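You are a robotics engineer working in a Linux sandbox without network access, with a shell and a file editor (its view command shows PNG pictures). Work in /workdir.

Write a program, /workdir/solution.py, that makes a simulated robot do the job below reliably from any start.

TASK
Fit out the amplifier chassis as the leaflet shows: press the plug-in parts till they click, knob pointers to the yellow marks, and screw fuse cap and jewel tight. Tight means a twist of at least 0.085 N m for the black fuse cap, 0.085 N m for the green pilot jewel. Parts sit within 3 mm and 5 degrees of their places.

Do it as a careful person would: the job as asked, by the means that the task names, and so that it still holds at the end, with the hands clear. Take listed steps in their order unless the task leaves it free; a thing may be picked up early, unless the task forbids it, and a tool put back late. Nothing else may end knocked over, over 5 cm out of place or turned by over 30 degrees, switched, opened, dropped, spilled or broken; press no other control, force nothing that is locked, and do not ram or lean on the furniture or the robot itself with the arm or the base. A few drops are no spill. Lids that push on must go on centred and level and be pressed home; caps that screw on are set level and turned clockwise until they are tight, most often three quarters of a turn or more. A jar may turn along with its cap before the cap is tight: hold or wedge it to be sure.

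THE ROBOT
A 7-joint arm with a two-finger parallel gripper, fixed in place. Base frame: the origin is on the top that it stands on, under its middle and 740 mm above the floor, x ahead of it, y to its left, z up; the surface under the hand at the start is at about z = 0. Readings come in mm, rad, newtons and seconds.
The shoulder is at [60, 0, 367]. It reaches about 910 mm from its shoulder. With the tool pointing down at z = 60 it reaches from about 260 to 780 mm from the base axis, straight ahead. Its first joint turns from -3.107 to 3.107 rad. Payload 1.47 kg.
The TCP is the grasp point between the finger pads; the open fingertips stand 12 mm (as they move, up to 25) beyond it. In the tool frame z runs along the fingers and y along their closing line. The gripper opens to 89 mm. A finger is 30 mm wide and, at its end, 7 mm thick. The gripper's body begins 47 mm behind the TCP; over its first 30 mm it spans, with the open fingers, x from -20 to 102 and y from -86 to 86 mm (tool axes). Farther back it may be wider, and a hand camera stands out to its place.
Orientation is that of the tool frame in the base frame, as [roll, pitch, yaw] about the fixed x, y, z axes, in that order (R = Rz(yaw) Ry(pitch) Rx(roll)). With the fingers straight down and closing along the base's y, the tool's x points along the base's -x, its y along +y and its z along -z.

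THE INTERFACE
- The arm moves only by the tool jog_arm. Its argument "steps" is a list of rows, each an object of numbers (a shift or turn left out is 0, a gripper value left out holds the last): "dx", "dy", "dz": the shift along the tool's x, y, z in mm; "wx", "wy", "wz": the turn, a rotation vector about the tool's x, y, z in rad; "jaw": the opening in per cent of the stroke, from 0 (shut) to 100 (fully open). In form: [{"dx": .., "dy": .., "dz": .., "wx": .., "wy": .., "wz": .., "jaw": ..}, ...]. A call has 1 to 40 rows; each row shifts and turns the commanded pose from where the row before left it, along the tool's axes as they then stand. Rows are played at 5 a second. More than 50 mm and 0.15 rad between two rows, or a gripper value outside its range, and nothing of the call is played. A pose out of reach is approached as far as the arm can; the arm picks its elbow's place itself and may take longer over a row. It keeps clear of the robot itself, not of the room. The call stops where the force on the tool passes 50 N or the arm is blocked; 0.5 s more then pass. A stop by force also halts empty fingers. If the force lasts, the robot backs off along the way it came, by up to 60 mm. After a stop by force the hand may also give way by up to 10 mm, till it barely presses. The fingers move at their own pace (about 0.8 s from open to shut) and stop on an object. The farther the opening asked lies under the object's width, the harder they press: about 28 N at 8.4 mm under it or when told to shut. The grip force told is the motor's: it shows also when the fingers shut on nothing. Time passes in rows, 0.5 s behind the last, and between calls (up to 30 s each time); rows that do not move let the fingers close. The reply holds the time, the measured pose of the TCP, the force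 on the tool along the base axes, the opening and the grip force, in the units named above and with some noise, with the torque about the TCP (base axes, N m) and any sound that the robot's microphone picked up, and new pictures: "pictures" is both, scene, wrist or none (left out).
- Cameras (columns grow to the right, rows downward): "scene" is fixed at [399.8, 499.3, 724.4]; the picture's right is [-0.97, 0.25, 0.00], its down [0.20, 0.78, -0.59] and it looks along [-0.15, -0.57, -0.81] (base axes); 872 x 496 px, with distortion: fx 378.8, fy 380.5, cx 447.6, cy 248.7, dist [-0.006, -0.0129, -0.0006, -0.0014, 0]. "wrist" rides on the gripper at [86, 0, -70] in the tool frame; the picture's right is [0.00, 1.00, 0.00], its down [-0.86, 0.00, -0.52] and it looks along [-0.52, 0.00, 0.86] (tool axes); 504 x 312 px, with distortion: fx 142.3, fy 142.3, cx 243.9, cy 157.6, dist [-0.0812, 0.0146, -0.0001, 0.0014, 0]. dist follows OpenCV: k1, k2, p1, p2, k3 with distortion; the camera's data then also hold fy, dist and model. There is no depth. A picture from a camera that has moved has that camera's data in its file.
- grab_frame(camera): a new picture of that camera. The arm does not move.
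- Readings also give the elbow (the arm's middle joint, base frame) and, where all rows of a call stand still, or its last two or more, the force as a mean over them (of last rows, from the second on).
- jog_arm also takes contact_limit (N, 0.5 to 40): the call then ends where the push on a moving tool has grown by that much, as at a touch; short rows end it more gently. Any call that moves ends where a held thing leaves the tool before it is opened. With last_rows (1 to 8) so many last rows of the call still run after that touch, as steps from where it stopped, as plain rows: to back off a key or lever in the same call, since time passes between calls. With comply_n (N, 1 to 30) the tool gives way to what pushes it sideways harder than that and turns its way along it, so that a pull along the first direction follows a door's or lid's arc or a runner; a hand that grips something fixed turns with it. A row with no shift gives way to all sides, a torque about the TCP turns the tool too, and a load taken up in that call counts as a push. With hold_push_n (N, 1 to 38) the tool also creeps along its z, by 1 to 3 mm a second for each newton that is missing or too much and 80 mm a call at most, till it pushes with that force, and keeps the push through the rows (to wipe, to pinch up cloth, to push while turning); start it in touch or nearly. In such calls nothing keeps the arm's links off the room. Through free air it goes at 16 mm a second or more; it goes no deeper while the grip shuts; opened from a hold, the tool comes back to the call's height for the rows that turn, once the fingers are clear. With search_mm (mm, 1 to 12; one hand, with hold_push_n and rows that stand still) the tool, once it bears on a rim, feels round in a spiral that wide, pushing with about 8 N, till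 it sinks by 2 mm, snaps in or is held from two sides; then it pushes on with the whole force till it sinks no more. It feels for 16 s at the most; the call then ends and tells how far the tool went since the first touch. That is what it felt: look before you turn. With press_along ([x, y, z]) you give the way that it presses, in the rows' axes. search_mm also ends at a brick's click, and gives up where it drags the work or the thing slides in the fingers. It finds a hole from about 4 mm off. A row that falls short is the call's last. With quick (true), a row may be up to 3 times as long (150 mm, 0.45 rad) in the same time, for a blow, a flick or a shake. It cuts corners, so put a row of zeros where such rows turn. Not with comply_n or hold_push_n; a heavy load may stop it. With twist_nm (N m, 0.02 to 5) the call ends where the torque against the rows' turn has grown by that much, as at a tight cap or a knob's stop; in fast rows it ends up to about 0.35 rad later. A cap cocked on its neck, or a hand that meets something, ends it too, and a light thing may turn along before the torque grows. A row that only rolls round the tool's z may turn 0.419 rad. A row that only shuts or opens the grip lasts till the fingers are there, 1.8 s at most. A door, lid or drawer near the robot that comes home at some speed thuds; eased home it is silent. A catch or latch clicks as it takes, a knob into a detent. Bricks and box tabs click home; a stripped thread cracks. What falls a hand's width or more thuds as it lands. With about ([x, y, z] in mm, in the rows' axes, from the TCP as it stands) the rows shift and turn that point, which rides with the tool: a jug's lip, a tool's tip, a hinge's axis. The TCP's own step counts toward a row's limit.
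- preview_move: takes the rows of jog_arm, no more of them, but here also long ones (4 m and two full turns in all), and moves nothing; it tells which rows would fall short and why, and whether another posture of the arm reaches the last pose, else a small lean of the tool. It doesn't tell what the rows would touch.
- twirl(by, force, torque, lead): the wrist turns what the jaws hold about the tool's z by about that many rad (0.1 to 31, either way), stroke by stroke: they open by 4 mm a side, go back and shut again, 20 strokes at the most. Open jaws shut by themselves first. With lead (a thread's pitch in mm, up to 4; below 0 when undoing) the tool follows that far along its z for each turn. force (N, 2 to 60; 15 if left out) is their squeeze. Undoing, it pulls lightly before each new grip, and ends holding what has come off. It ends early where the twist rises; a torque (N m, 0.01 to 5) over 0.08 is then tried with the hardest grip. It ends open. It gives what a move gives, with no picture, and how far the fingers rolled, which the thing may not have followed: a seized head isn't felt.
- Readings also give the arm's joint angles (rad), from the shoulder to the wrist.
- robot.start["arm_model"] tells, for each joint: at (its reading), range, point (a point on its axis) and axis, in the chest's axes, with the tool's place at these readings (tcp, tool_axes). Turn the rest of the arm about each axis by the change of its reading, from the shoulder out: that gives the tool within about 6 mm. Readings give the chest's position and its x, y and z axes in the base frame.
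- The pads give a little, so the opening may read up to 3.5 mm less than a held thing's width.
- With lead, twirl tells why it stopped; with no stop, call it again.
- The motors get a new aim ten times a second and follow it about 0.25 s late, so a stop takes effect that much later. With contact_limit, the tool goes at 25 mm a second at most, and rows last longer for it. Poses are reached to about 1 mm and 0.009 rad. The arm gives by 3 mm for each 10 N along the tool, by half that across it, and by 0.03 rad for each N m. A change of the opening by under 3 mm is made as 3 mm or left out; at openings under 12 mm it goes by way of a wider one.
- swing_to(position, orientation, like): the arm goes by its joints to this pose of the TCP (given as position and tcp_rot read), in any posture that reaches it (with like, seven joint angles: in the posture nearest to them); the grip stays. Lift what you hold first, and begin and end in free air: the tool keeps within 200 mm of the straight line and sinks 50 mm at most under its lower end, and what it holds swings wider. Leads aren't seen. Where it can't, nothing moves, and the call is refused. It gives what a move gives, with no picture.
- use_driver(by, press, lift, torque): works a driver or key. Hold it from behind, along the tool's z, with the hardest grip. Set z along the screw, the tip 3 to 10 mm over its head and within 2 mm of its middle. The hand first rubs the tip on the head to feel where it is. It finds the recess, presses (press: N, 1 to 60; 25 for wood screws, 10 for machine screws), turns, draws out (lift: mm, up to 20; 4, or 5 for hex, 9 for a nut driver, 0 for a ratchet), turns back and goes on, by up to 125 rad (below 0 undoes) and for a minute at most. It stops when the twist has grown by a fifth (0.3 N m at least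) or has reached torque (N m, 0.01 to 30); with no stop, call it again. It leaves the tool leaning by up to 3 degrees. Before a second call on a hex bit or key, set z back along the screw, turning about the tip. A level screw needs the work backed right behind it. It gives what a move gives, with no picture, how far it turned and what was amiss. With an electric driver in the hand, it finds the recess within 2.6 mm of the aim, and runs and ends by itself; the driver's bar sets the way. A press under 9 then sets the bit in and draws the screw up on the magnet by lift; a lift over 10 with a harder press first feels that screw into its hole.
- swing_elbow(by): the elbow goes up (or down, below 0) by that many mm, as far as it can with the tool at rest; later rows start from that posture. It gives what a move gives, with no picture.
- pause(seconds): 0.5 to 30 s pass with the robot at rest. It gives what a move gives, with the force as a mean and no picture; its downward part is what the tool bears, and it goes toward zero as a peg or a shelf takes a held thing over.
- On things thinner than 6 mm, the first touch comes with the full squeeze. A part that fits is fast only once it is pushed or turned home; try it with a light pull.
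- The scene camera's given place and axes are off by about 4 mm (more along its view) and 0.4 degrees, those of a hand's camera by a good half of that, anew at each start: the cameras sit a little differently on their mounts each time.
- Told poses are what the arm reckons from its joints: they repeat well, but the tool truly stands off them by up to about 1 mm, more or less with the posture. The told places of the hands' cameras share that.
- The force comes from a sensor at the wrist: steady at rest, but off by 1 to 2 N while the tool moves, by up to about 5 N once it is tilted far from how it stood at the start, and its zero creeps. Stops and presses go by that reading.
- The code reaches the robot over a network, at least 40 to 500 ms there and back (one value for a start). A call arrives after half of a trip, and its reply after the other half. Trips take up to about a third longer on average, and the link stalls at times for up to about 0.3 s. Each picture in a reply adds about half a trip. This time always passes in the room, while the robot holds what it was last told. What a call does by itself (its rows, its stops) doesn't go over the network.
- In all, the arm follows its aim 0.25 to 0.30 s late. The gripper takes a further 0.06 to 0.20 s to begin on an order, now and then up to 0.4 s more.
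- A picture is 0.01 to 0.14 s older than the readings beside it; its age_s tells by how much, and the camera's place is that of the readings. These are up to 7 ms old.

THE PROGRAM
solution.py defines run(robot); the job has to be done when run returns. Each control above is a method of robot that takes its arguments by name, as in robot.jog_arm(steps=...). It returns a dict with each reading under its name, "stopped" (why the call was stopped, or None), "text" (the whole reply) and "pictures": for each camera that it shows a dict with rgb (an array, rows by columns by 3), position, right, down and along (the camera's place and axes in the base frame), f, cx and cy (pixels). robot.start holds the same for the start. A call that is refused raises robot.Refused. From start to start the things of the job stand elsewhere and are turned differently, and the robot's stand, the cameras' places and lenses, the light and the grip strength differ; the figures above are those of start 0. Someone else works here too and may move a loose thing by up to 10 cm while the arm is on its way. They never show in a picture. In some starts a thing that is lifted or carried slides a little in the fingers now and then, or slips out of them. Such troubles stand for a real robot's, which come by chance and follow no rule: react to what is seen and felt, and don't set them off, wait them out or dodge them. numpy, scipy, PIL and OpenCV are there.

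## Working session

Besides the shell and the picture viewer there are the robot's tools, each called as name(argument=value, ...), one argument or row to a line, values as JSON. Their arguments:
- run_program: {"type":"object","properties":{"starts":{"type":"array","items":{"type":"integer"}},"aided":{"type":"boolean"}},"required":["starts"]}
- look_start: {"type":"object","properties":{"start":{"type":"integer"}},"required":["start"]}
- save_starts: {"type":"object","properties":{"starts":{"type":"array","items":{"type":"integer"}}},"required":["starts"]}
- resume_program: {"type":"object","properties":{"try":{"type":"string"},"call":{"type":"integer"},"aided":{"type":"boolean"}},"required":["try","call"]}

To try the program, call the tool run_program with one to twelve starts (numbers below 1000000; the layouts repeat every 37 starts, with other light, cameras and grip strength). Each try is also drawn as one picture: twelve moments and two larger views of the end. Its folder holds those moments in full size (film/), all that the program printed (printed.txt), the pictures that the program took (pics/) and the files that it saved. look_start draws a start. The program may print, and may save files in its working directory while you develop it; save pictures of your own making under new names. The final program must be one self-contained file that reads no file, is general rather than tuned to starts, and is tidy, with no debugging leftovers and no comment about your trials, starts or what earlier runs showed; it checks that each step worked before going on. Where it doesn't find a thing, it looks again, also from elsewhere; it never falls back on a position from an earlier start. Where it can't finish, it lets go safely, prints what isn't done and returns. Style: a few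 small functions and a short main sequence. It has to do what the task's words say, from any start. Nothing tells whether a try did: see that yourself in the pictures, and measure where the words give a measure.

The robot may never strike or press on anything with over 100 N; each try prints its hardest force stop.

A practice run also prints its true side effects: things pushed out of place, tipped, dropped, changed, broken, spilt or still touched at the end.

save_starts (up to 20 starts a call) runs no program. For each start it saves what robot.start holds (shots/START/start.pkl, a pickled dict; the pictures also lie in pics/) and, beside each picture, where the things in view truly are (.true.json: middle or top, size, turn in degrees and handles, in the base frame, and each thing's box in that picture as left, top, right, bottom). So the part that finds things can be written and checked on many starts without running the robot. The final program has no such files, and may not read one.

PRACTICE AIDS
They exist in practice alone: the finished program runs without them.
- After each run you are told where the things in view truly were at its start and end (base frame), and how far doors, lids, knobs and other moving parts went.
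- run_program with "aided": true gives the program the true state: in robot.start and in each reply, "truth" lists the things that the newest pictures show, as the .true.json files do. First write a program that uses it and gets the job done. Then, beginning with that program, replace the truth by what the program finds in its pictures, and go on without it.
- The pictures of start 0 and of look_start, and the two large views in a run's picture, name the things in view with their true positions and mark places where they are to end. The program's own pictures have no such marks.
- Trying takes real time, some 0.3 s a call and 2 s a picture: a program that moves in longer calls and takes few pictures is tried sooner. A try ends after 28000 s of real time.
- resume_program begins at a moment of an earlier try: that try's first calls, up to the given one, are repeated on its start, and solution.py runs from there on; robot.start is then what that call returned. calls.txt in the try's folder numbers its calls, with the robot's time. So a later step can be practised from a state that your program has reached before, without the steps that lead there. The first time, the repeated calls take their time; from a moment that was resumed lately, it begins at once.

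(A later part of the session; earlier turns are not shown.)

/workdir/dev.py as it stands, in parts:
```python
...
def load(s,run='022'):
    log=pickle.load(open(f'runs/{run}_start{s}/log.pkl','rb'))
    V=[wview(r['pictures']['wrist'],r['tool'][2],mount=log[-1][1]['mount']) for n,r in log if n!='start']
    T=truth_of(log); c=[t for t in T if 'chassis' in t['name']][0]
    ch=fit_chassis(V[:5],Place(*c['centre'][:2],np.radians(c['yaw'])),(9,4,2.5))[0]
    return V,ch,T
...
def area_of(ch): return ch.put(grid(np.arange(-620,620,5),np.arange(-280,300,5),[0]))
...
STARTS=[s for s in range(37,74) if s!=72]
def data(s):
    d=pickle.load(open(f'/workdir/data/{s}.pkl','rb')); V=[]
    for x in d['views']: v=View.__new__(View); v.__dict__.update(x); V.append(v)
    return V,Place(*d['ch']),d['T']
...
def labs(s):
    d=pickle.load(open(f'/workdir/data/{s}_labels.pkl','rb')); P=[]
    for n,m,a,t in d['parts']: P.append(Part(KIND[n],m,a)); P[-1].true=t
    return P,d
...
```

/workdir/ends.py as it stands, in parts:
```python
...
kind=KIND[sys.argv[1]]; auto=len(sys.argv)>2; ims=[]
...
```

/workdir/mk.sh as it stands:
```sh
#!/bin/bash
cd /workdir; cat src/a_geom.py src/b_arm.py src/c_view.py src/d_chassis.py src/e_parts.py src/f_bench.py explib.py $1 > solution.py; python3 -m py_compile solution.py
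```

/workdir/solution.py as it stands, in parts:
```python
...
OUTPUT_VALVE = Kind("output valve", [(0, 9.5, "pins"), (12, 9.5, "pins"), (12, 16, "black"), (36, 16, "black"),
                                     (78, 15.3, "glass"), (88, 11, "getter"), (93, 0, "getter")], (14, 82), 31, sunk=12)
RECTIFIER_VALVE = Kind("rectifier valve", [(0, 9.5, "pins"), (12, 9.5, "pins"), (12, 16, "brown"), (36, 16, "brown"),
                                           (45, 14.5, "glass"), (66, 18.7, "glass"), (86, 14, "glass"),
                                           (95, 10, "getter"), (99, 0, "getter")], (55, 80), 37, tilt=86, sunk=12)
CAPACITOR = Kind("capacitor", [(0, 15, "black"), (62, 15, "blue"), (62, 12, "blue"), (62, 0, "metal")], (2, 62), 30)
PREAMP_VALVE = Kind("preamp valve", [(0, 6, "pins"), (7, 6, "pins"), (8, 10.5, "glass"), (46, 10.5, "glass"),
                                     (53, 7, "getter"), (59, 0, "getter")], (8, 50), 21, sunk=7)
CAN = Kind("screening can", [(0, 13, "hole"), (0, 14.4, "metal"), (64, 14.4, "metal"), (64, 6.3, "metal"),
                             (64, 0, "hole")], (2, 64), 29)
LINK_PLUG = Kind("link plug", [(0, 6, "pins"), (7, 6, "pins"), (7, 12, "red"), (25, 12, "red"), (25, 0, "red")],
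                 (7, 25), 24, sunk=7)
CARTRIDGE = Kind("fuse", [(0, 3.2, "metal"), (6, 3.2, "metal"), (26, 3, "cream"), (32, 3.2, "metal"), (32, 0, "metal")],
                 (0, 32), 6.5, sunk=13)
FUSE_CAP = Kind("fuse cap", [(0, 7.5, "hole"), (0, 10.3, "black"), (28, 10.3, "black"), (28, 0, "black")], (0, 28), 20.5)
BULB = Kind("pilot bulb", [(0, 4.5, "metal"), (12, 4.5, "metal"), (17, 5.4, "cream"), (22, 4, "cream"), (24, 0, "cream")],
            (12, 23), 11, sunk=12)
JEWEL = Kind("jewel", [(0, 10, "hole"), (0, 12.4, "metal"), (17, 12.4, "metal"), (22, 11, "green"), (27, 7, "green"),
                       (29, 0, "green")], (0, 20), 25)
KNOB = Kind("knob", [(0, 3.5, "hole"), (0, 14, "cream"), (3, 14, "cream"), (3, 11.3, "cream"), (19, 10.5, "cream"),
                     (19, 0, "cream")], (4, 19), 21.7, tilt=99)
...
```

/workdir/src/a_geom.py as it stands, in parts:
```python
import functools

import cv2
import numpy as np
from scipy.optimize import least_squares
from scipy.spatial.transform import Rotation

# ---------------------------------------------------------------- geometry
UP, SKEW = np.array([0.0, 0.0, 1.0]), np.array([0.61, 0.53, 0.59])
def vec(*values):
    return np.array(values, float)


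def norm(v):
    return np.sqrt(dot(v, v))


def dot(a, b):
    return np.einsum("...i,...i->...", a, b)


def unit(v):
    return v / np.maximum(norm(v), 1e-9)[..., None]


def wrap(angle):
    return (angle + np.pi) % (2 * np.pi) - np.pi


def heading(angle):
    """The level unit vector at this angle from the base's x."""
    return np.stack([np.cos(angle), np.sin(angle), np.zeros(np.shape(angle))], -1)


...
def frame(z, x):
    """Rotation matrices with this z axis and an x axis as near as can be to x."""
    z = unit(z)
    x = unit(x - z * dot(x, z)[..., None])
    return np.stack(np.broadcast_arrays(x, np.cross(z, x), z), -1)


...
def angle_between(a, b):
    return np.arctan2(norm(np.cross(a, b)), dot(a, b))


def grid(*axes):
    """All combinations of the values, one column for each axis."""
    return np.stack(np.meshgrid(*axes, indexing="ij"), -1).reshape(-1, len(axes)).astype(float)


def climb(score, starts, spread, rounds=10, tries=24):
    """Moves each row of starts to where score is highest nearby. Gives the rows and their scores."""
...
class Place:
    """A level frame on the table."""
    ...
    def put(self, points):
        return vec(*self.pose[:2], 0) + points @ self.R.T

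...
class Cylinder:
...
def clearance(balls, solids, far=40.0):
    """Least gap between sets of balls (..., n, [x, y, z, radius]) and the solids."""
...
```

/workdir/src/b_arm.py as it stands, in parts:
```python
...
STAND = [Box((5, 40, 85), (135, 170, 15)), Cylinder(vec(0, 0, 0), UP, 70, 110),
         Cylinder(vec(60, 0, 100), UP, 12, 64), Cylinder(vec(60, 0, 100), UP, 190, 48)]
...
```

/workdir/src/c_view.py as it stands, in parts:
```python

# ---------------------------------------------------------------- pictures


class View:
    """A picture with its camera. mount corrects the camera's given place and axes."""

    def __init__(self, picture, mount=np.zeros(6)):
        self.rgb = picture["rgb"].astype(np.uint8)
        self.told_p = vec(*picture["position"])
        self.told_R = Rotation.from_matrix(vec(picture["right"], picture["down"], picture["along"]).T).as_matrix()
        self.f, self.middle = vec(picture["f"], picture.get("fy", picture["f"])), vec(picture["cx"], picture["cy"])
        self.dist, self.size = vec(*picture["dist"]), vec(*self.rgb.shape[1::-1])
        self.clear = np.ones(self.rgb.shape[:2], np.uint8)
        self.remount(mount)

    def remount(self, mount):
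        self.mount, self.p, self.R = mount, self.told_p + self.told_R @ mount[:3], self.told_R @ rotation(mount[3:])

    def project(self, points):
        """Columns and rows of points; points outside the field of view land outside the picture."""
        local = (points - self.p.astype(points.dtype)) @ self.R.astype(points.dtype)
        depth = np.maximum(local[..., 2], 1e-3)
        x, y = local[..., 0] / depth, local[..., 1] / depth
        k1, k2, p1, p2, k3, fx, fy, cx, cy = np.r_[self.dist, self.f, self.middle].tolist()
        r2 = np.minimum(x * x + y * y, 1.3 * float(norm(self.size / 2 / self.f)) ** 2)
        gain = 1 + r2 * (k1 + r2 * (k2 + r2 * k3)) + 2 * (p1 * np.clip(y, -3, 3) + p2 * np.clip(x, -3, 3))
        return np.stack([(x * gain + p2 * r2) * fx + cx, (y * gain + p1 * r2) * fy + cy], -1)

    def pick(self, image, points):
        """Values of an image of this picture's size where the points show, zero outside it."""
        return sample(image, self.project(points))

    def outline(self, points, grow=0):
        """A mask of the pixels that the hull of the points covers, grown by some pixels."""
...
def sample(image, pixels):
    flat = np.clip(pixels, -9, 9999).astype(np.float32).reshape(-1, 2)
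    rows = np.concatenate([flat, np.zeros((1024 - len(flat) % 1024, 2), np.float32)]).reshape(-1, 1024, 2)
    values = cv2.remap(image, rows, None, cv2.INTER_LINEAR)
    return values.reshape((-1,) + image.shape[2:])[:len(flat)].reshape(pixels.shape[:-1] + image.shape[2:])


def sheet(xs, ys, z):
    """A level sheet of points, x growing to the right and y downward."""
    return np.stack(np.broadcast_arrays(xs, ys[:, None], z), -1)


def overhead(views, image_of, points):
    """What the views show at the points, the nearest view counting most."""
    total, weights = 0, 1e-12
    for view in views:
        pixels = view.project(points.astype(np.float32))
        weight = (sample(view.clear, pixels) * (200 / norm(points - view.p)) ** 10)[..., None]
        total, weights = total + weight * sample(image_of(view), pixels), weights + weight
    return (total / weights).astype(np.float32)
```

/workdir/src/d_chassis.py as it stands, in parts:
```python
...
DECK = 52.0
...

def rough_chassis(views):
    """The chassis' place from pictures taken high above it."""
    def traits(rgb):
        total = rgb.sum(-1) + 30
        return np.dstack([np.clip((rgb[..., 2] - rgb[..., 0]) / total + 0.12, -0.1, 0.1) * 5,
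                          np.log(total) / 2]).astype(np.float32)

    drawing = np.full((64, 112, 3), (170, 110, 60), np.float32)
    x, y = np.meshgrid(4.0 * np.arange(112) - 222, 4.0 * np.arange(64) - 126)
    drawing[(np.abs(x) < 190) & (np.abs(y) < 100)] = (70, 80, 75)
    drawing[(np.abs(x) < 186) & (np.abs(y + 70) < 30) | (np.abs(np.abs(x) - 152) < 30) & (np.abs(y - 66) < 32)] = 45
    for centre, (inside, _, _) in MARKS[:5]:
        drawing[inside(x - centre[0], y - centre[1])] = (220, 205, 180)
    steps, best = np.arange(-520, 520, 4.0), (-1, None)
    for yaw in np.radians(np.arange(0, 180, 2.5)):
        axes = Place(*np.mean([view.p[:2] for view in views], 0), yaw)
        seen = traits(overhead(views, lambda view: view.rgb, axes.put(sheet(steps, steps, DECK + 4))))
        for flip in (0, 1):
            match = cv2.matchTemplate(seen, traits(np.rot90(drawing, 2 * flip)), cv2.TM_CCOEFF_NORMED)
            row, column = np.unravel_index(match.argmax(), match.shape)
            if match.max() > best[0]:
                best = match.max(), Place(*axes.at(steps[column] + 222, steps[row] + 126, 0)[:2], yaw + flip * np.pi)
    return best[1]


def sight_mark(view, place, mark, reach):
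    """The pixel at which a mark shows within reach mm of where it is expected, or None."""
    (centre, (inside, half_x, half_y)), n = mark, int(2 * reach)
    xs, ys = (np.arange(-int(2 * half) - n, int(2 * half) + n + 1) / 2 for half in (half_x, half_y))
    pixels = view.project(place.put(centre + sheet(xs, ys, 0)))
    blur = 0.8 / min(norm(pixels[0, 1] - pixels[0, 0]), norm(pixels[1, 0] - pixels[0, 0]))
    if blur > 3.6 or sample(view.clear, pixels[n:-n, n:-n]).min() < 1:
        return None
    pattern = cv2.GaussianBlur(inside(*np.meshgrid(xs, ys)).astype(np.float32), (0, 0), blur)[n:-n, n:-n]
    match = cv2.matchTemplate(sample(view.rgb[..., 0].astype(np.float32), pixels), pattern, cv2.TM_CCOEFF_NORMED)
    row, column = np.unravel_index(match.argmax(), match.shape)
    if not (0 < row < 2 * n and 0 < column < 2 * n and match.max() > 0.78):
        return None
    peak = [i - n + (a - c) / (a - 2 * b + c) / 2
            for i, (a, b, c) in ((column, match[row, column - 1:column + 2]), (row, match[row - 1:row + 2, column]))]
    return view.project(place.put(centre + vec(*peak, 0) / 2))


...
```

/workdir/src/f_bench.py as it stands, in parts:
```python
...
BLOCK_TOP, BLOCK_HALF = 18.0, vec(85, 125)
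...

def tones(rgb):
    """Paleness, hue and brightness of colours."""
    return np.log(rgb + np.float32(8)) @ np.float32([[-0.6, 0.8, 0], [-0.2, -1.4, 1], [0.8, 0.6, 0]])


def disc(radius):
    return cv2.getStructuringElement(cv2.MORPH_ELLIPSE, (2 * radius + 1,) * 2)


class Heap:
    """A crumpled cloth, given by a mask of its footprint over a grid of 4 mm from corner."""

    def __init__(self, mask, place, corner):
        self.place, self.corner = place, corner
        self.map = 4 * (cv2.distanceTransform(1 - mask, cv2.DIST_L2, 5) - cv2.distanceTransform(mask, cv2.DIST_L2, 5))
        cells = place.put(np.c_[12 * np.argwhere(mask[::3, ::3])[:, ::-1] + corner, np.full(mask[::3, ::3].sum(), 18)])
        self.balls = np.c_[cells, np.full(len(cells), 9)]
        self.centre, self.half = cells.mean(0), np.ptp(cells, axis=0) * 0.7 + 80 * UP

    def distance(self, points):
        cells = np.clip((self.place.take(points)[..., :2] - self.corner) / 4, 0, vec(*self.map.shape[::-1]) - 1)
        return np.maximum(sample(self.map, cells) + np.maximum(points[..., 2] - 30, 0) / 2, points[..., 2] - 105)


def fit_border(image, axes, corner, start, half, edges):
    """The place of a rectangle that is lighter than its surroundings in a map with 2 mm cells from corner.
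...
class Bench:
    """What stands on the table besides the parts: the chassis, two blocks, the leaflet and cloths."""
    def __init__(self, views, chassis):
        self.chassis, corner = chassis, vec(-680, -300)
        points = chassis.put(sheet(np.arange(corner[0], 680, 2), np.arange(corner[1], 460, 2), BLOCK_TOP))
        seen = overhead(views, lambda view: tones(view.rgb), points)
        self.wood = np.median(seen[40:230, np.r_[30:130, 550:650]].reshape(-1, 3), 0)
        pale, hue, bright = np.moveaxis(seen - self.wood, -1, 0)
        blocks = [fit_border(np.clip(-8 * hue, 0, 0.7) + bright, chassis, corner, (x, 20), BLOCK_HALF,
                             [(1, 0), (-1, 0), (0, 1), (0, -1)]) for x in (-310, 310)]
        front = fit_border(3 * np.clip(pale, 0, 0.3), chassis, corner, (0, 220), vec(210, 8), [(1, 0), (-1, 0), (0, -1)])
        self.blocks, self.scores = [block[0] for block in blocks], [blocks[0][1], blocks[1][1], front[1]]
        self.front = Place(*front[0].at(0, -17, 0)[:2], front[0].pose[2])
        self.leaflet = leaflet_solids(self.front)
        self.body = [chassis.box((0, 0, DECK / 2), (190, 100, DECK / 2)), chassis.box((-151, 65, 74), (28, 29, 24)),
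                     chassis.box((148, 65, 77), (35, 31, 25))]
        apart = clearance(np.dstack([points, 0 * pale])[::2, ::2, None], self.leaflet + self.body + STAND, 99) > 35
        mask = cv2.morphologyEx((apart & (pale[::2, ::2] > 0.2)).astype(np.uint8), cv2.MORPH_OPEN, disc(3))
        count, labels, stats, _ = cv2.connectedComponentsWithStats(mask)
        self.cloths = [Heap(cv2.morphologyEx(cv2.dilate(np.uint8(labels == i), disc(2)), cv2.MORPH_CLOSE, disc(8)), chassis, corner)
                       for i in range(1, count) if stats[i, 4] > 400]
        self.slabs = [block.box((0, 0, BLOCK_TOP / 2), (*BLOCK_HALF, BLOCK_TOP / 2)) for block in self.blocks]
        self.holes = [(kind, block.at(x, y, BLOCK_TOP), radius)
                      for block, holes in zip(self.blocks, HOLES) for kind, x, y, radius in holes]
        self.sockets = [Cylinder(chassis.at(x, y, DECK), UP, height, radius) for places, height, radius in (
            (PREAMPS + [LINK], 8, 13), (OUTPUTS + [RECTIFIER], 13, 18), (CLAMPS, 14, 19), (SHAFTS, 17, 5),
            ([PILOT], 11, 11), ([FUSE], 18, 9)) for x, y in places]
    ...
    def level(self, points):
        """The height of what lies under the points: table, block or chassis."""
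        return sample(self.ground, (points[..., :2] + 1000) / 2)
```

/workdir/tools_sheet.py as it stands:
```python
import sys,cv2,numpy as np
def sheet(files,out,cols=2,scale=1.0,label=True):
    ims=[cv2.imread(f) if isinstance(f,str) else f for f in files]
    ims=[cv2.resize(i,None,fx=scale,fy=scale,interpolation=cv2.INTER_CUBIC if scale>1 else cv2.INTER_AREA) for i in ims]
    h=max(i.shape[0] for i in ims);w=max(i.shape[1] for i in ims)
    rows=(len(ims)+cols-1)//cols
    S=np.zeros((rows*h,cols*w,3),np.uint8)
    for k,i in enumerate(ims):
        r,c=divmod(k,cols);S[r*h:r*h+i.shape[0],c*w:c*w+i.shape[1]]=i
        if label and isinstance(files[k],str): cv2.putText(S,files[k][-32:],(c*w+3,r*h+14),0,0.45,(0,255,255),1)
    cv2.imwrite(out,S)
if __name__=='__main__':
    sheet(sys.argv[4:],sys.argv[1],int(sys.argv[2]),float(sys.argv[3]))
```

View /workdir/v/a.png

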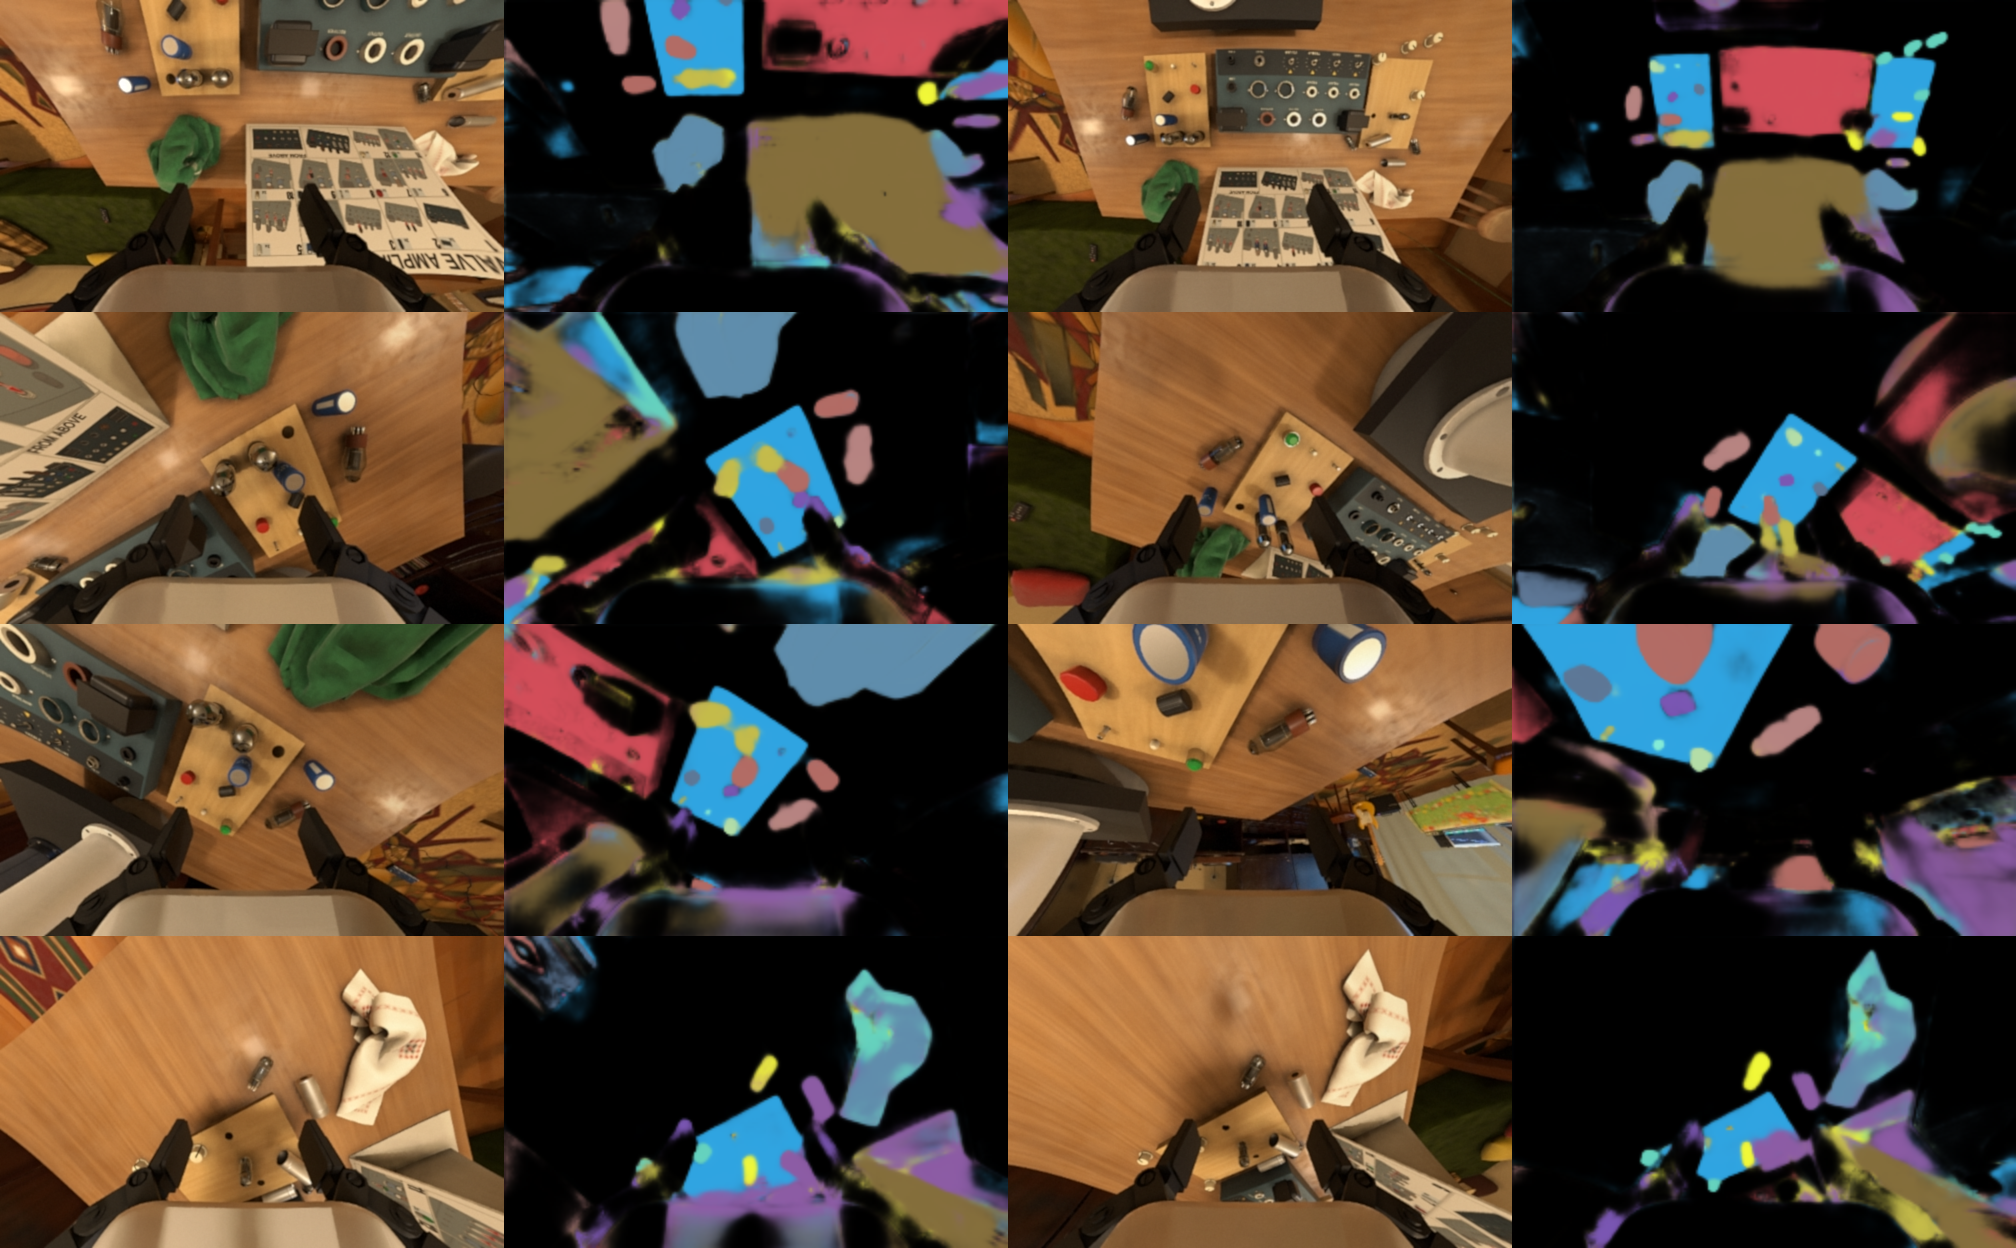

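```bash
cd /workdir; export OMP_NUM_THREADS=1 OPENBLAS_NUM_THREADS=1; free -m; nohup python3 net.py a32 32 bdbbdbbdbbubbubub 50000 .01 > /tmp/a32.log 2>&1 &
sleep 2; cd /workdir; cat /tmp/a24.log | tail -3; cat ends.py; python3 - <<'E'
from dev import *
import collections
for s in STARTS:
    P,d=labs(s); V,ch,T=data(s)
    odd=[f"{p.kind.name.split()[0][:4]}{np.degrees(np.arccos(p.axis[2])):.0f}" for p in P if p.axis[2]<.99]
    print(s,s%37,' '.join(odd))
E
```

```text
               total        used        free      shared  buff/cache   available
Mem:            3984         454        2215          13        1552        3529
Swap:              0           0           0
15000 580 [0.399 0.089] [0.479 0.114] [78 39 80 52 69 50 56 79 54 62 88 28 67 46 58 57]
18000 704 [0.37  0.086] [0.493 0.114] [78 53 79 53 61 52 57 79 56 55 83 35 65 48 63 59]
21000 828 [0.342 0.083] [0.437 0.109] [80 59 81 56 69 54 60 81 57 60 85 36 73 49 64 61]
from dev import *
kind=KIND[sys.argv[1]]; auto=len(sys.argv)>2; ims=[]
def best_view(V,c,n,ch):
    def q(v):
        d=unit(v.p-c); X=c+d*vec(10,20,35,50,70,100)[:,None]; hid=(ch.box((0,0,26),(190,100,26)).distance(X)<0).any() or min(ch.box((-151,65,74),(28,29,24)).distance(X).min(),ch.box((148,65,77),(35,31,25)).distance(X).min())<0
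        return (d@n+.3)/norm(v.p-c)**1.5*v.pick(v.clear,c+grid([-12,12],[-12,12],[0,12])).min()*(not hid)
    return max(V,key=q)
for s in STARTS:
    V,ch,T=data(s); P,d=labs(s)
    for i,p in enumerate(P):
        if p.kind is not kind or (p.axis[2]>.5 and p.true): continue
        if auto:
            r=vec(8,9.5,11) if kind is CAN else vec(1,3,5); b=[]
            for h,sg in ((0,-1),(kind.length,1)):
                v=best_view(V,p.at(h),sg*p.axis,ch); ring=(r[:,None,None]*heading(np.arange(16)*np.pi/8)@frame(p.axis,SKEW).T).reshape(-1,3)
                b.append(np.median(v.pick(v.rgb[...,1],p.at(h)+ring)))
            if b[0]>b[1] and abs(p.axis[2])<.2: p.axis=p.axis*(-1,-1,1)
        pair=[]
        for h,sg in ((0,-1),(kind.length,1)):
            half=kind.radius*1.9; v=best_view(V,p.at(h),sg*p.axis,ch); pair.append(crop(v,p.at(h)-sg*p.axis*4,half,half/44,f'{s}.{i}' if h==0 else f't{np.degrees(np.arccos(p.axis[2])):.0f}')[:88,:88])
        im=np.hstack(pair+[np.zeros((88,6,3),np.uint8)]); ims.append((255*(im/255)**(.6 if kind is FUSE_CAP else .9)).astype(np.uint8))
    if auto: save_labs(s,P,d)
tile(ims,'v/a.png' if len(sys.argv)<4 else sys.argv[3],8); print(len(ims))
37 0 rect86 prea90 scre90 scre90 scre91 knob180 knob99 fuse91
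38 1 rect86 prea90 scre90 fuse90
39 2 rect86 prea90 scre89 scre90 scre122 prea90 fuse90
40 3 scre90 scre90 fuse90
41 4 outp90 prea90 scre90 prea90 knob99 fuse180
42 5 outp90 rect86 prea90 scre90 prea90 scre90 knob99 fuse90
43 6 rect86 prea90 scre90 fuse90
44 7 outp90 rect86 prea90 scre90 fuse90 knob99
45 8 rect86 prea90 scre90 knob99 fuse90
46 9 rect86 prea90 scre90 scre90 prea90 scre90 fuse90
47 10 rect86 prea90 scre90 scre90 knob99 fuse91
48 11 rect86 prea90 scre90 scre89 scre90 knob99 fuse90
49 12 capa90 prea90 scre90 scre90 scre90 knob180 fuse90
50 13 prea90 scre90 scre89 scre91 knob180 fuse90
51 14 rect86 prea90 scre90 scre90 prea90 scre90 fuse90
52 15 capa28 rect86 prea90 scre90 scre89 fuse90
53 16 capa27 rect86 prea90 scre90 scre90 prea90 scre111 fuse90
54 17 rect86 scre90 scre89 prea90 scre90 knob180 fuse90
55 18 rect86 prea90 scre90 scre89 scre91 knob99 fuse90
56 19 rect86 prea90 scre90 prea90 fuse90
57 20 rect86 prea90 scre90 scre90 fuse90
58 21 rect86 prea90 scre90 scre90 knob99 fuse90
59 22 outp90 rect86 prea90 scre90 prea26 scre90 scre90 fuse90
60 23 outp90 rect86 prea90 scre90 prea90 knob99 fuse90
61 24 prea90 scre90 fuse90
62 25 rect86 prea90 scre90 fuse90
63 26 capa23 rect86 prea90 scre90 knob99 knob180 fuse90
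64 27 rect86 prea90 scre89 scre90 prea90 knob180 fuse90
65 28 rect86 prea90 scre90 scre89 fuse90
66 29 rect86 prea90 scre90 scre90 fuse90
67 30 rect86 prea90 scre90 scre110 prea90 fuse90
68 31 rect86 prea90 scre90 knob180 knob99 fuse90
69 32 rect86 prea90 scre90 fuse90
70 33 rect86 prea90 scre90 scre90 scre90 fuse90 knob99
71 34 rect86 prea90 scre90 prea90 fuse90
73 36 rect86 prea90 scre90 scre90 knob99 fuse90
```

```bash
cd /workdir; ps aux | grep net.py | cut -c1-220; cat /tmp/a24.log | tail -3; cat /tmp/a32.log; ls -la data/*.net
```

```text
agent     5633  0.0  0.0   4320  2692 ?        S    23:43   0:00 grep net.py
15000 580 [0.399 0.089] [0.479 0.114] [78 39 80 52 69 50 56 79 54 62 88 28 67 46 58 57]
18000 704 [0.37  0.086] [0.493 0.114] [78 53 79 53 61 52 57 79 56 55 83 35 65 48 63 59]
21000 828 [0.342 0.083] [0.437 0.109] [80 59 81 56 69 54 60 81 57 60 85 36 73 49 64 61]
16913 weights
-rw-r--r-- 1 agent agent 43899 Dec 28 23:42 data/a24.net
-rw-r--r-- 1 agent agent 58247 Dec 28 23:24 data/a32.net
-rw-r--r-- 1 agent agent 43897 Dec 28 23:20 data/t.net
-rw-r--r-- 1 agent agent 43899 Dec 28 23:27 data/t1.net
-rw-r--r-- 1 agent agent 43899 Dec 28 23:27 data/t2.net
```

```bash
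cd /workdir; mkdir -p old/src3; cp src/*.py dev.py old/src3/; rm src/g_plan.py src/g_sight.py
python3 - <<'E'
s=open('src/c_view.py').read()
s=s.replace('''# ---------------------------------------------------------------- pictures

''','''# ---------------------------------------------------------------- pictures

DECK_TOP, BLOCK_FACE, PRINT, CLOTH, FIRST_KIND = range(1, 6)


def segment(rgb):
    """A small convolutional network's reading of each pixel: the chances of the room, the classes above and each
    kind of part; and which end of a part it is, from -1 (foot) to 1 (top)."""
    stream = io.BytesIO(lzma.decompress(base64.b85decode("".join(WEIGHTS.split()))))

    def take(*shape):
        return np.frombuffer(stream.read(np.prod(shape)), np.int8).reshape(shape) / np.float32(48)

    height, width = rgb.shape[:2]
    padded = np.pad(rgb, ((1, 1 - height % -16), (1, 1 - width % -16), (0, 0)), "edge")
    tones = np.log((padded + np.float32(8)) / 128) @ np.float32([[-1.2, 4.8, 0], [-0.4, -8.4, 1.5], [1.6, 3.6, 0]])
    patches = sliding_window_view(tones + np.float32([1.2, 0, 0]), (4, 4), (0, 1))[::2, ::2]
    x, skipped = np.tensordot(patches, take(3, 4, 4, CHANNELS), 3) + take(CHANNELS), []
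    for layer in LAYERS:
        if layer == "d":
            skipped.append(x)
            x = cv2.resize(x, None, fx=0.5, fy=0.5)
        elif layer == "u":
            x = (cv2.resize(x, None, fx=2, fy=2) + skipped.pop()) / 2
        else:
            hidden = np.maximum(np.tensordot(x, take(CHANNELS, CHANNELS), 1) + take(CHANNELS), 0)
            x = x + cv2.merge([cv2.filter2D(plane, -1, take(3, 3), borderType=cv2.BORDER_CONSTANT)
                               for plane in cv2.split(hidden)])
    outputs = FIRST_KIND + len(KINDS) + 1
    x = cv2.resize(np.tensordot(x, take(CHANNELS, outputs), 1) + take(outputs), None, fx=2, fy=2)[:height, :width]
    return softmax(x[..., :-1], -1), np.tanh(x[..., -1])

''')
s=s.replace('''        self.remount(mount)

    def remount''','''        self.remount(mount)
        self.read()

    def read(self):
        """Notes what the pixels show, as bytes: the classes, and for each kind its lead over them and its ends."""
        chances, end = segment(self.rgb)
        self.classes = np.uint8(255 * np.moveaxis(chances[..., :FIRST_KIND], -1, 0))
        rest = chances[..., :FIRST_KIND].sum(-1)
        self.evidence = {kind: np.uint8(128.5 + 127 * np.dstack([chance - rest, chance * end]))
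                         for kind, chance in zip(KINDS, cv2.split(chances)[FIRST_KIND:])}

    def remount''')
s=s.replace('''def overhead(views, image_of, points):
    """What the views show at the points, the nearest view counting most."""
    total, weights = 0, 1e-12
    for view in views:
        pixels = view.project(points.astype(np.float32))
        weight = (sample(view.clear, pixels) * (200 / norm(points - view.p)) ** 10)[..., None]
        total, weights = total + weight * sample(image_of(view), pixels), weights + weight
    return (total / weights).astype(np.float32)
''','''def overhead(views, label, points):
    """The chance of a class at the points, the nearest views counting most."""
    total, weights = 0, 1e-12
    for view in views:
        pixels = view.project(points.astype(np.float32))
        weight = sample(view.clear, pixels) * (200 / norm(points - view.p)) ** 6
        total, weights = total + weight * sample(view.classes[label], pixels), weights + weight
    return np.float32(total / weights / 255)
''')
open('src/c_view.py','w').write(s)
s=open('src/a_geom.py').read()
s=s.replace('''import functools

import cv2
import numpy as np
from scipy.optimize import least_squares
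from scipy.spatial.transform import Rotation
''','''import base64
import functools
import io
import lzma

import cv2
import numpy as np
from numpy.lib.stride_tricks import sliding_window_view
from scipy.optimize import least_squares
from scipy.spatial.transform import Rotation
from scipy.special import softmax
''')
open('src/a_geom.py','w').write(s)
s=open('src/d_chassis.py').read()
a,b=s.index('def rough_chassis'),s.index('def sight_mark')
s=s[:a]+'''def rough_chassis(views):
    """The chassis' place from pictures taken high above it, or None. Its back is toward the leaflet."""
    cells = sheet(np.arange(-500, 900, 4.0), np.arange(-800, 800, 4.0), DECK)
    deck = cv2.morphologyEx(np.uint8(overhead(views, DECK_TOP, cells) > 0.5), cv2.MORPH_OPEN, disc(3))
    count, labels, stats, _ = cv2.connectedComponentsWithStats(deck)
    if count < 2:
        return None
    middle, size, angle = cv2.minAreaRect(np.float32(cells[labels == 1 + stats[1:, 4].argmax(), :2]))
    if np.abs(np.sort(size) - (200, 380)).max() > 35:
        return None
    places = [Place(*middle, np.radians(angle + 90 * (size[1] > size[0]) + flip)) for flip in (0, 180)]
    behind = grid(np.arange(-200, 200, 20), np.arange(230, 330, 20), [DECK])
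    return max(places, key=lambda place: overhead(views, PRINT, place.put(behind)).mean())


'''+s[b:]
open('src/d_chassis.py','w').write(s)
E
cat > src/e_parts.py <<'E'

# ---------------------------------------------------------------- the parts


class Kind:
    """A round part. profile gives its radius at some heights over its foot; grip is the stretch that may be held,
    tilt that of its axis when it lies, sunk its depth in a block's hole."""

    def __init__(self, name, profile, grip, width, tilt=90, sunk=0):
        self.name, self.grip, self.width, self.tilt, self.sunk = name, grip, width, np.radians(tilt), sunk
        self.corners = vec((0, 0), *profile, (profile[-1][0], 0))
        self.length, self.radius = self.corners.max(0)
        self.spans = [(a[0], b[0], max(a[1], b[1])) for a, b in zip(self.corners, self.corners[1:]) if b[0] > a[0]]
        heights = np.r_[self.corners[1:-1, 0], np.linspace(0.01, self.length - 0.01, 2 + int(self.length / 14))]
        radii = np.r_[self.corners[1:-1, 1], np.interp(heights[len(profile):], *self.corners.T)]
        self.skin = (heading(np.arange(12) * np.pi / 6)[:, None] * radii[:, None]
                     + np.outer(heights - self.length / 2, UP)).reshape(-1, 3)

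    @functools.cache
    def surface(self, count):
        """Points spread over the part as it shows from +x, measured from its middle, and their normals,
        which are as long as the area that they stand for."""
        steps, t = np.diff(self.corners, axis=0), (np.arange(400) + 0.5) / 400
        line, slope = self.corners[:-1, None] + t[:, None] * steps[:, None], unit(steps)
        facing = np.where(np.abs(slope[:, 1]) < 0.15, 0.5, 1)
        area = np.cumsum(2 * np.pi * line[..., 1] * (facing * norm(steps))[:, None] / len(t))
        piece, i = np.divmod(np.searchsorted(area, (np.arange(count) + 0.5) / count * area[-1]), len(t))
        outward = heading(wrap(2.39996 * np.arange(count)) * facing[piece])
        points = outward * line[piece, i, 1:] + np.outer(line[piece, i, 0] - self.length / 2, UP)
        normals = outward * slope[piece, :1] - np.outer(slope[piece, 1], UP)
        return np.float32(points), np.float32(normals * area[-1] / count)


KINDS = OUTPUT_VALVE, RECTIFIER_VALVE, CAPACITOR, PREAMP_VALVE, CAN, LINK_PLUG, CARTRIDGE, FUSE_CAP, BULB, JEWEL, KNOB = (
    Kind("output valve", [(0, 9.5), (12, 9.5), (12, 16), (36, 16), (78, 15.3), (88, 11), (93, 1)], (14, 82), 31, sunk=12),
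    Kind("rectifier valve", [(0, 9.5), (12, 9.5), (12, 16), (36, 16), (45, 14.5), (66, 18.7), (86, 14), (95, 10), (99, 1)],
         (55, 80), 37, tilt=86, sunk=12),
    Kind("capacitor", [(0, 15), (62, 15)], (2, 62), 30),
    Kind("preamp valve", [(0, 6), (7, 6), (8, 10.5), (46, 10.5), (53, 7), (59, 1)], (8, 50), 21, sunk=7),
    Kind("screening can", [(0, 14.4), (64, 14.4)], (2, 64), 29),
    Kind("link plug", [(0, 6), (7, 6), (7, 12), (25, 12)], (7, 25), 24, sunk=7),
    Kind("fuse", [(0, 3.2), (32, 3.2)], (0, 32), 6.5, sunk=13),
    Kind("fuse cap", [(0, 10.3), (28, 10.3)], (0, 28), 20.5),
    Kind("pilot bulb", [(0, 4.5), (12, 4.5), (17, 5.4), (22, 4), (24, 1)], (12, 23), 11, sunk=12),
    Kind("jewel", [(0, 12.4), (17, 12.4), (22, 11), (27, 7), (29, 1)], (0, 20), 25),
    Kind("knob", [(0, 14), (3, 14), (3, 11.3), (19, 10.5)], (4, 19), 21.7, tilt=99))


class Part:
    def __init__(self, kind, middle, axis=UP):
        self.kind, self.middle, self.axis = kind, middle, axis

    def at(self, height):
        return self.middle + np.multiply.outer(height - self.kind.length / 2, self.axis)

    def solids(self):
        return [Cylinder(self.at(low), self.axis, high - low, radius) for low, high, radius in self.kind.spans]

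    def hull(self):
        return self.middle + self.kind.skin @ frame(self.axis, SKEW).T

    def balls(self):
        heights = np.linspace(0, self.kind.length, 5)
        return np.c_[self.at(heights), np.full(5, self.kind.radius)]
E
python3 - <<'E'
s=open('/workdir/src/f_bench.py').read()
a,b=s.index('def tones'),s.index('class Heap')
s=s[:a]+s[b:]
a,b=s.index('        seen = overhead(views, lambda'),s.index('        self.blocks, self.scores')
s=s[:a]+'''        faces = overhead(views, BLOCK_FACE, points)
        blocks = [fit_border(faces, chassis, corner, (x, 20), BLOCK_HALF, [(1, 0), (-1, 0), (0, 1), (0, -1)])
                  for x in (-310, 310)]
        front = fit_border(overhead(views, PRINT, points), chassis, corner, (0, 220), vec(210, 8), [(1, 0), (-1, 0), (0, -1)])
'''+s[b:]
a,b=s.index('        apart = clearance'),s.index('        count, labels, stats')
s=s[:a]+'''        points = points[::2, ::2]
        apart = clearance(np.dstack([points, 0 * points[..., 0]])[..., None, :], self.leaflet + self.body + STAND) > 5
        mask = cv2.morphologyEx(np.uint8(apart & (overhead(views, CLOTH, points) > 0.3)), cv2.MORPH_OPEN, disc(2))
'''+s[b:]
s+='''
    def headroom(self, view):
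        """For each pixel, 255 less the height under which the bench's fittings or the hand hide things."""
        image = np.full_like(view.clear, 255)
        for solid in sorted(self.slabs + self.body + self.sockets, key=lambda solid: solid.hull()[:, 2].max()):
            hull = solid.hull()
            image[view.outline(hull[hull[:, 2] > hull[:, 2].max() - 0.1])] = 255 - hull[:, 2].max()
        return image * view.clear
'''
open('/workdir/src/f_bench.py','w').write(s)
s=open('/workdir/src/c_view.py').read()
s=s.replace('''def sheet(''','''def disc(radius):
    return cv2.getStructuringElement(cv2.MORPH_ELLIPSE, (2 * radius + 1,) * 2)


def sheet(''')
open('/workdir/src/c_view.py','w').write(s)
E
cat > src/g_sight.py <<'E'

# ---------------------------------------------------------------- finding parts


def axis_of(poses):
    """The axes of poses (x, y, tilt, azimuth, ...)."""
    return heading(poses[..., 3]) * np.sin(poses[..., 2:3]) + UP * np.cos(poses[..., 2:3])


def thinned(points, scores, apart, most):
    """Indices of the best points that keep apart from each other."""
    kept, left = [], np.argsort(-scores)
    while len(left) and len(kept) < most:
        kept.append(left[0])
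        left = left[norm(points[left] - points[left[0]]) > apart]
    return np.array(kept, int)


class Search:
    """A search for parts in some views. What is known to be there is struck out of them."""

    def __init__(self, views, bench, known=()):
        self.views, self.bench, self.rooms = views, bench, [bench.headroom(view) for view in views]
        self.struck = {kind: [room.copy() for room in self.rooms] for kind in KINDS}
        for part in known:
            self.strike(part)

    def strike(self, part):
        for view, room in zip(self.views, self.struck[part.kind]):
            room[view.outline(part.hull(), 1)] = 0

    def says(self, points):
        """How much each view has a say about each point."""
        around = points[:, None] + vec((9, 9, 9), (-9, -9, 9), (9, -9, 0), (-9, 9, 0))
        weights = np.array([(view.pick(room, around) + around[..., 2] > 255).mean(1)
                            * (200 / np.maximum(norm(points - view.p), 170)) ** 2.5
                            for view, room in zip(self.views, self.rooms)])
        weights *= weights > 0.15 * weights.max(0)
        return weights / (weights.sum(0) + 0.1)

    def hint(self, kind, points, weights):
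        """How far the views agree that this kind is at the points."""
        return sum(weight * (view.pick(view.evidence[kind], points)[:, 0] / 128 - 1) * (view.pick(room, points) > 0)
                   for view, room, weight in zip(self.views, self.struck[kind], weights))

    def support(self, kind, middles, axes, weights, count):
        """The share of their area over which the views agree with parts in these poses (sets, poses, 3),
        less that over which they disagree."""
        local, normals = kind.surface(count)
        ends = np.clip(5 * np.abs(local[:, 2]) / kind.length - 1, 0, 1) * np.sign(local[:, 2])
        total, area = np.zeros((2,) + middles.shape[:-1])
        for view, room, weight in zip(self.views, self.struck[kind], weights):
            near = weight > 0
            if near.any():
                R, offsets = np.float32(frame(axes[near], view.p - middles[near])), np.float32(view.p - middles[near])
                points = np.float32(middles[near])[..., None, :] + local @ np.swapaxes(R, -1, -2)
                pixels = view.project(points)
                facing = np.maximum(dot(unit(offsets[..., None, :] @ R - local), normals), 0)
                shown = facing * np.clip(points[..., 2] + sample(room, pixels) - 254, 0, 1)
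                values = sample(view.evidence[kind], pixels) / np.float32(128) - 1
                total[near] += weight[near, None] * dot(shown, values[..., 0] + END_WEIGHT * ends * values[..., 1])
                area[near] += weight[near, None] * (facing + shown).sum(-1) / 2
        return total / (area + kind.radius * kind.length / 5)

    def rested(self, kind, poses):
        """Middles and axes of parts in these poses (x, y, tilt, azimuth, lift), lift being the gap under them."""
        axes, places = axis_of(poses), poses[..., :3] * (1, 1, 0)
        skin = np.float32(kind.skin) @ np.float32(np.swapaxes(frame(axes, np.cross(UP, heading(poses[..., 3]))), -1, -2))
        heights = (self.bench.level(np.float32(places)[..., None, :] + skin) - skin[..., 2]).max(-1) + poses[..., 4]
        return places + UP * heights[..., None], axes

    def rate(self, part):
        part.score = self.support(part.kind, part.middle[None, None], part.axis[None, None], self.says(part.middle[None]), 300)[0, 0]
        return part

    def settle(self, kind, poses, reach, count):
        """Parts near these poses that suit the views best: as they are, or leaning if that is clearly better."""
        def scores(trials):
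            return self.support(kind, *self.rested(kind, trials), weights, count)

        weights = self.says(self.rested(kind, poses)[0])
        poses, score = climb(scores, poses, vec(reach, reach, 0, 0.05 * reach, 0), 8, 16)
        leaning, gain = climb(scores, poses, vec(3, 3, 0.2, 0.25, 0), 8, 20)
        poses[gain > score + 0.05] = leaning[gain > score + 0.05]
        return [self.rate(Part(kind, middle, axis)) for middle, axis in zip(*self.rested(kind, poses))]

    def in_hole(self, kind, centre):
        middle = centre + UP * (kind.length / 2 - kind.sunk)
        weights = self.says(middle[None] + UP * kind.sunk)
        found = climb(lambda x: self.support(kind, x, 0 * x + UP, weights, 300), middle[None], vec(1.2, 1.2, 0), 6, 12)[0][0]
        return self.rate(Part(kind, found if norm(found - middle) < 4 else middle))

    def candidates(self, kind, spots, most):
        """The likeliest parts of a kind at the spots, which lie on the ground."""
        holes = [self.in_hole(kind, centre) for holder, centre, _ in self.bench.holes
                 if holder is kind and norm(spots - centre).min() < 8]
        weights = self.says(spots + UP * kind.radius)
        hint = np.max([self.hint(kind, spots + UP * z, weights) for z in (kind.radius, kind.length / 2)], 0)
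        best = thinned(spots[hint > -0.3], hint[hint > -0.3], kind.radius / 2, 12 * most)
        if not len(best):
            return holes
        spots, weights = spots[hint > -0.3][best], weights[:, hint > -0.3][:, best]
        ways = vec((0, 0, 0), (np.pi, 0, 0), *((kind.tilt, azimuth, 0) for azimuth in np.arange(16) * np.pi / 8))
        poses = np.dstack(np.broadcast_arrays(*spots[:, :2].T[..., None], *ways.T))
        score, poses = self.support(kind, *self.rested(kind, poses), weights, 40).ravel(), poses.reshape(-1, 5)
        poses = poses[thinned(np.c_[poses[:, :2], kind.length / 3 * axis_of(poses)], score, kind.length / 3, most)]
        return self.settle(kind, poses, 4, 100) + holes

    def find(self, kind, count, area):
        """Up to count parts of a kind over the level points of area, best first."""
        options, found = self.candidates(kind, area + UP * self.bench.level(area)[:, None], 5 + 4 * count), []
        while options and len(found) < count:
            found.append(max(options, key=lambda part: part.score))
            self.strike(found[-1])
            options = [self.rate(part) for part in options if clearance(np.r_[part.middle, 0][None], found[-1].solids()) > 2]
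        return found


END_WEIGHT = 0.5
E
cat > pack.py <<'E'
import pickle,sys,numpy as np,lzma,base64,textwrap
P,plan=pickle.load(open(sys.argv[1],'rb')); C=len(P['sb'])
parts=[P['s'].T,P['sb']]
for i,op in enumerate(plan):
    if op=='b': parts+=[P[f'w{i}'].T,P[f'b{i}'],P[f'k{i}']]
parts+=[P['h'].T,P['hb']]
raw=np.concatenate([np.clip(np.round(p*48),-127,127).astype(np.int8).ravel() for p in parts]).tobytes()
t=base64.b85encode(lzma.compress(raw,filters=[dict(id=lzma.FILTER_LZMA2,lc=0,lp=0,pb=0)])).decode()
open('src/z_weights.py','w').write(f'''

# ---------------------------------------------------------------- the network of segment()

# b: a residual block, d: down to half the size, u: up again. The weights are signed bytes, packed.
CHANNELS, LAYERS = {C}, "{plan}"
WEIGHTS = """
'''+'\n'.join(t[i:i+120] for i in range(0,len(t),120))+'\n"""\n')
print(len(raw),len(t))
E
python3 - <<'E'
s=open('/workdir/dev.py').read()
s=s.replace("def data(s):","def data(s,read=False):").replace("v.__dict__.update(x); V.append(v)","v.__dict__.update(x); V.append(v); read and v.read()")
s+='''def tones(rgb): return np.log(rgb + np.float32(8)) @ np.float32([[-0.6, 0.8, 0], [-0.2, -1.4, 1], [0.8, 0.6, 0]])
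'''
open('/workdir/dev.py','w').write(s)
E
cat > ev1.py <<'E'
from dev import *
from scipy.optimize import linear_sum_assignment as lsa
out={}
for s in (STARTS[int(sys.argv[1])::2] if len(sys.argv)==2 else map(int,sys.argv[2:])):
    t0=time.time(); V,ch,T=data(s); P,d=labs(s); V=V[:2]+[v for v in V[2:] if abs(v.p[2]-245)<=26]
    for v in V: v.read()
    t1=time.time(); r=rough_chassis(V[:2]); e=None if r is None else np.r_[r.pose[:2]-ch.pose[:2],np.degrees(wrap(r.pose[2]-ch.pose[2]))].round()
    b=Bench(V[1:],ch); be=max(np.abs(x.pose[:2]-y[:2]).max() for x,y in zip(b.blocks,d['blocks'])); fe=np.abs(b.front.pose[:2]-d['front'][:2]).max()
    t2=time.time(); S=Search(V[2:],b); msg=[]; errs=[]; low=9; nxt=-9
    for k in KINDS:
        tr=[p for p in P if p.kind is k]; F=S.find(k,len(tr)+1,area_of(ch)); nxt=max([nxt]+[p.score for p in F[len(tr):]]); F=F[:len(tr)]
        if len(F)<len(tr): msg.append(f'{k.name} missing')
        if not F: continue
        for i,j in zip(*lsa([[norm(a.middle-c.middle) for c in F] for a in tr])):
            dd,da=norm(tr[i].middle-F[j].middle),np.degrees(angle_between(tr[i].axis,F[j].axis)); errs.append(dd); low=min(low,F[j].score)
            if dd>4 or da>15 and k is not CARTRIDGE: msg.append(f'{k.name[:6]}.{P.index(tr[i])}{"" if tr[i].true==True else "?"} t{np.degrees(np.arccos(tr[i].axis[2])):.0f} d{dd:.0f} a{da:.0f} s{F[j].score:.2f}')
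    print(s,len(V),e,f'b{be:.1f} f{fe:.0f} c{len(b.cloths)} med{np.median(errs):.1f} low{low:.2f} nxt{nxt:.2f} t{t1-t0:.0f}/{t2-t1:.0f}/{time.time()-t2:.0f}',*msg,sep=' | ' if 0 else ' ',flush=True)
E
export OMP_NUM_THREADS=1 OPENBLAS_NUM_THREADS=1; sleep 300; tail -2 /tmp/a24.log /tmp/a32.log; python3 pack.py data/a24.net; python3 ev1.py x 46 53 59 64
```

```text
10577 10960
46 22 [-0. -0.  0.] b0.4 f7 c2 med1.8 low0.27 nxt0.18 t1/1/6 screen.8 t90 d5 a178 s0.28
53 25 [-2.  2.  0.] b0.3 f12 c2 med0.8 low0.32 nxt0.18 t1/1/6 capaci.0 t27 d14 a27 s0.70 screen.9 t90 d4 a0 s0.69 fuse c.19? t90 d0 a180 s0.81 knob.14 t0 d670 a56 s0.48
59 26 [ 1. -1. -1.] b0.4 f12 c2 med1.6 low0.36 nxt0.33 t1/1/7 preamp.5 t90 d4 a179 s0.77 preamp.7 t26 d1 a26 s0.72 screen.10 t90 d4 a176 s0.68
64 21 [2. 1. 0.] b0.6 f10 c2 med2.0 low0.14 nxt0.06 t1/1/5 rectif.4 t86 d5 a6 s0.90 preamp.9 t90 d6 a163 s0.37 screen.8 t90 d4 a175 s0.74 fuse c.19? t90 d1 a176 s0.64 knob.14 t180 d7 a126 s0.78tail: option used in invalid context -- 2
```

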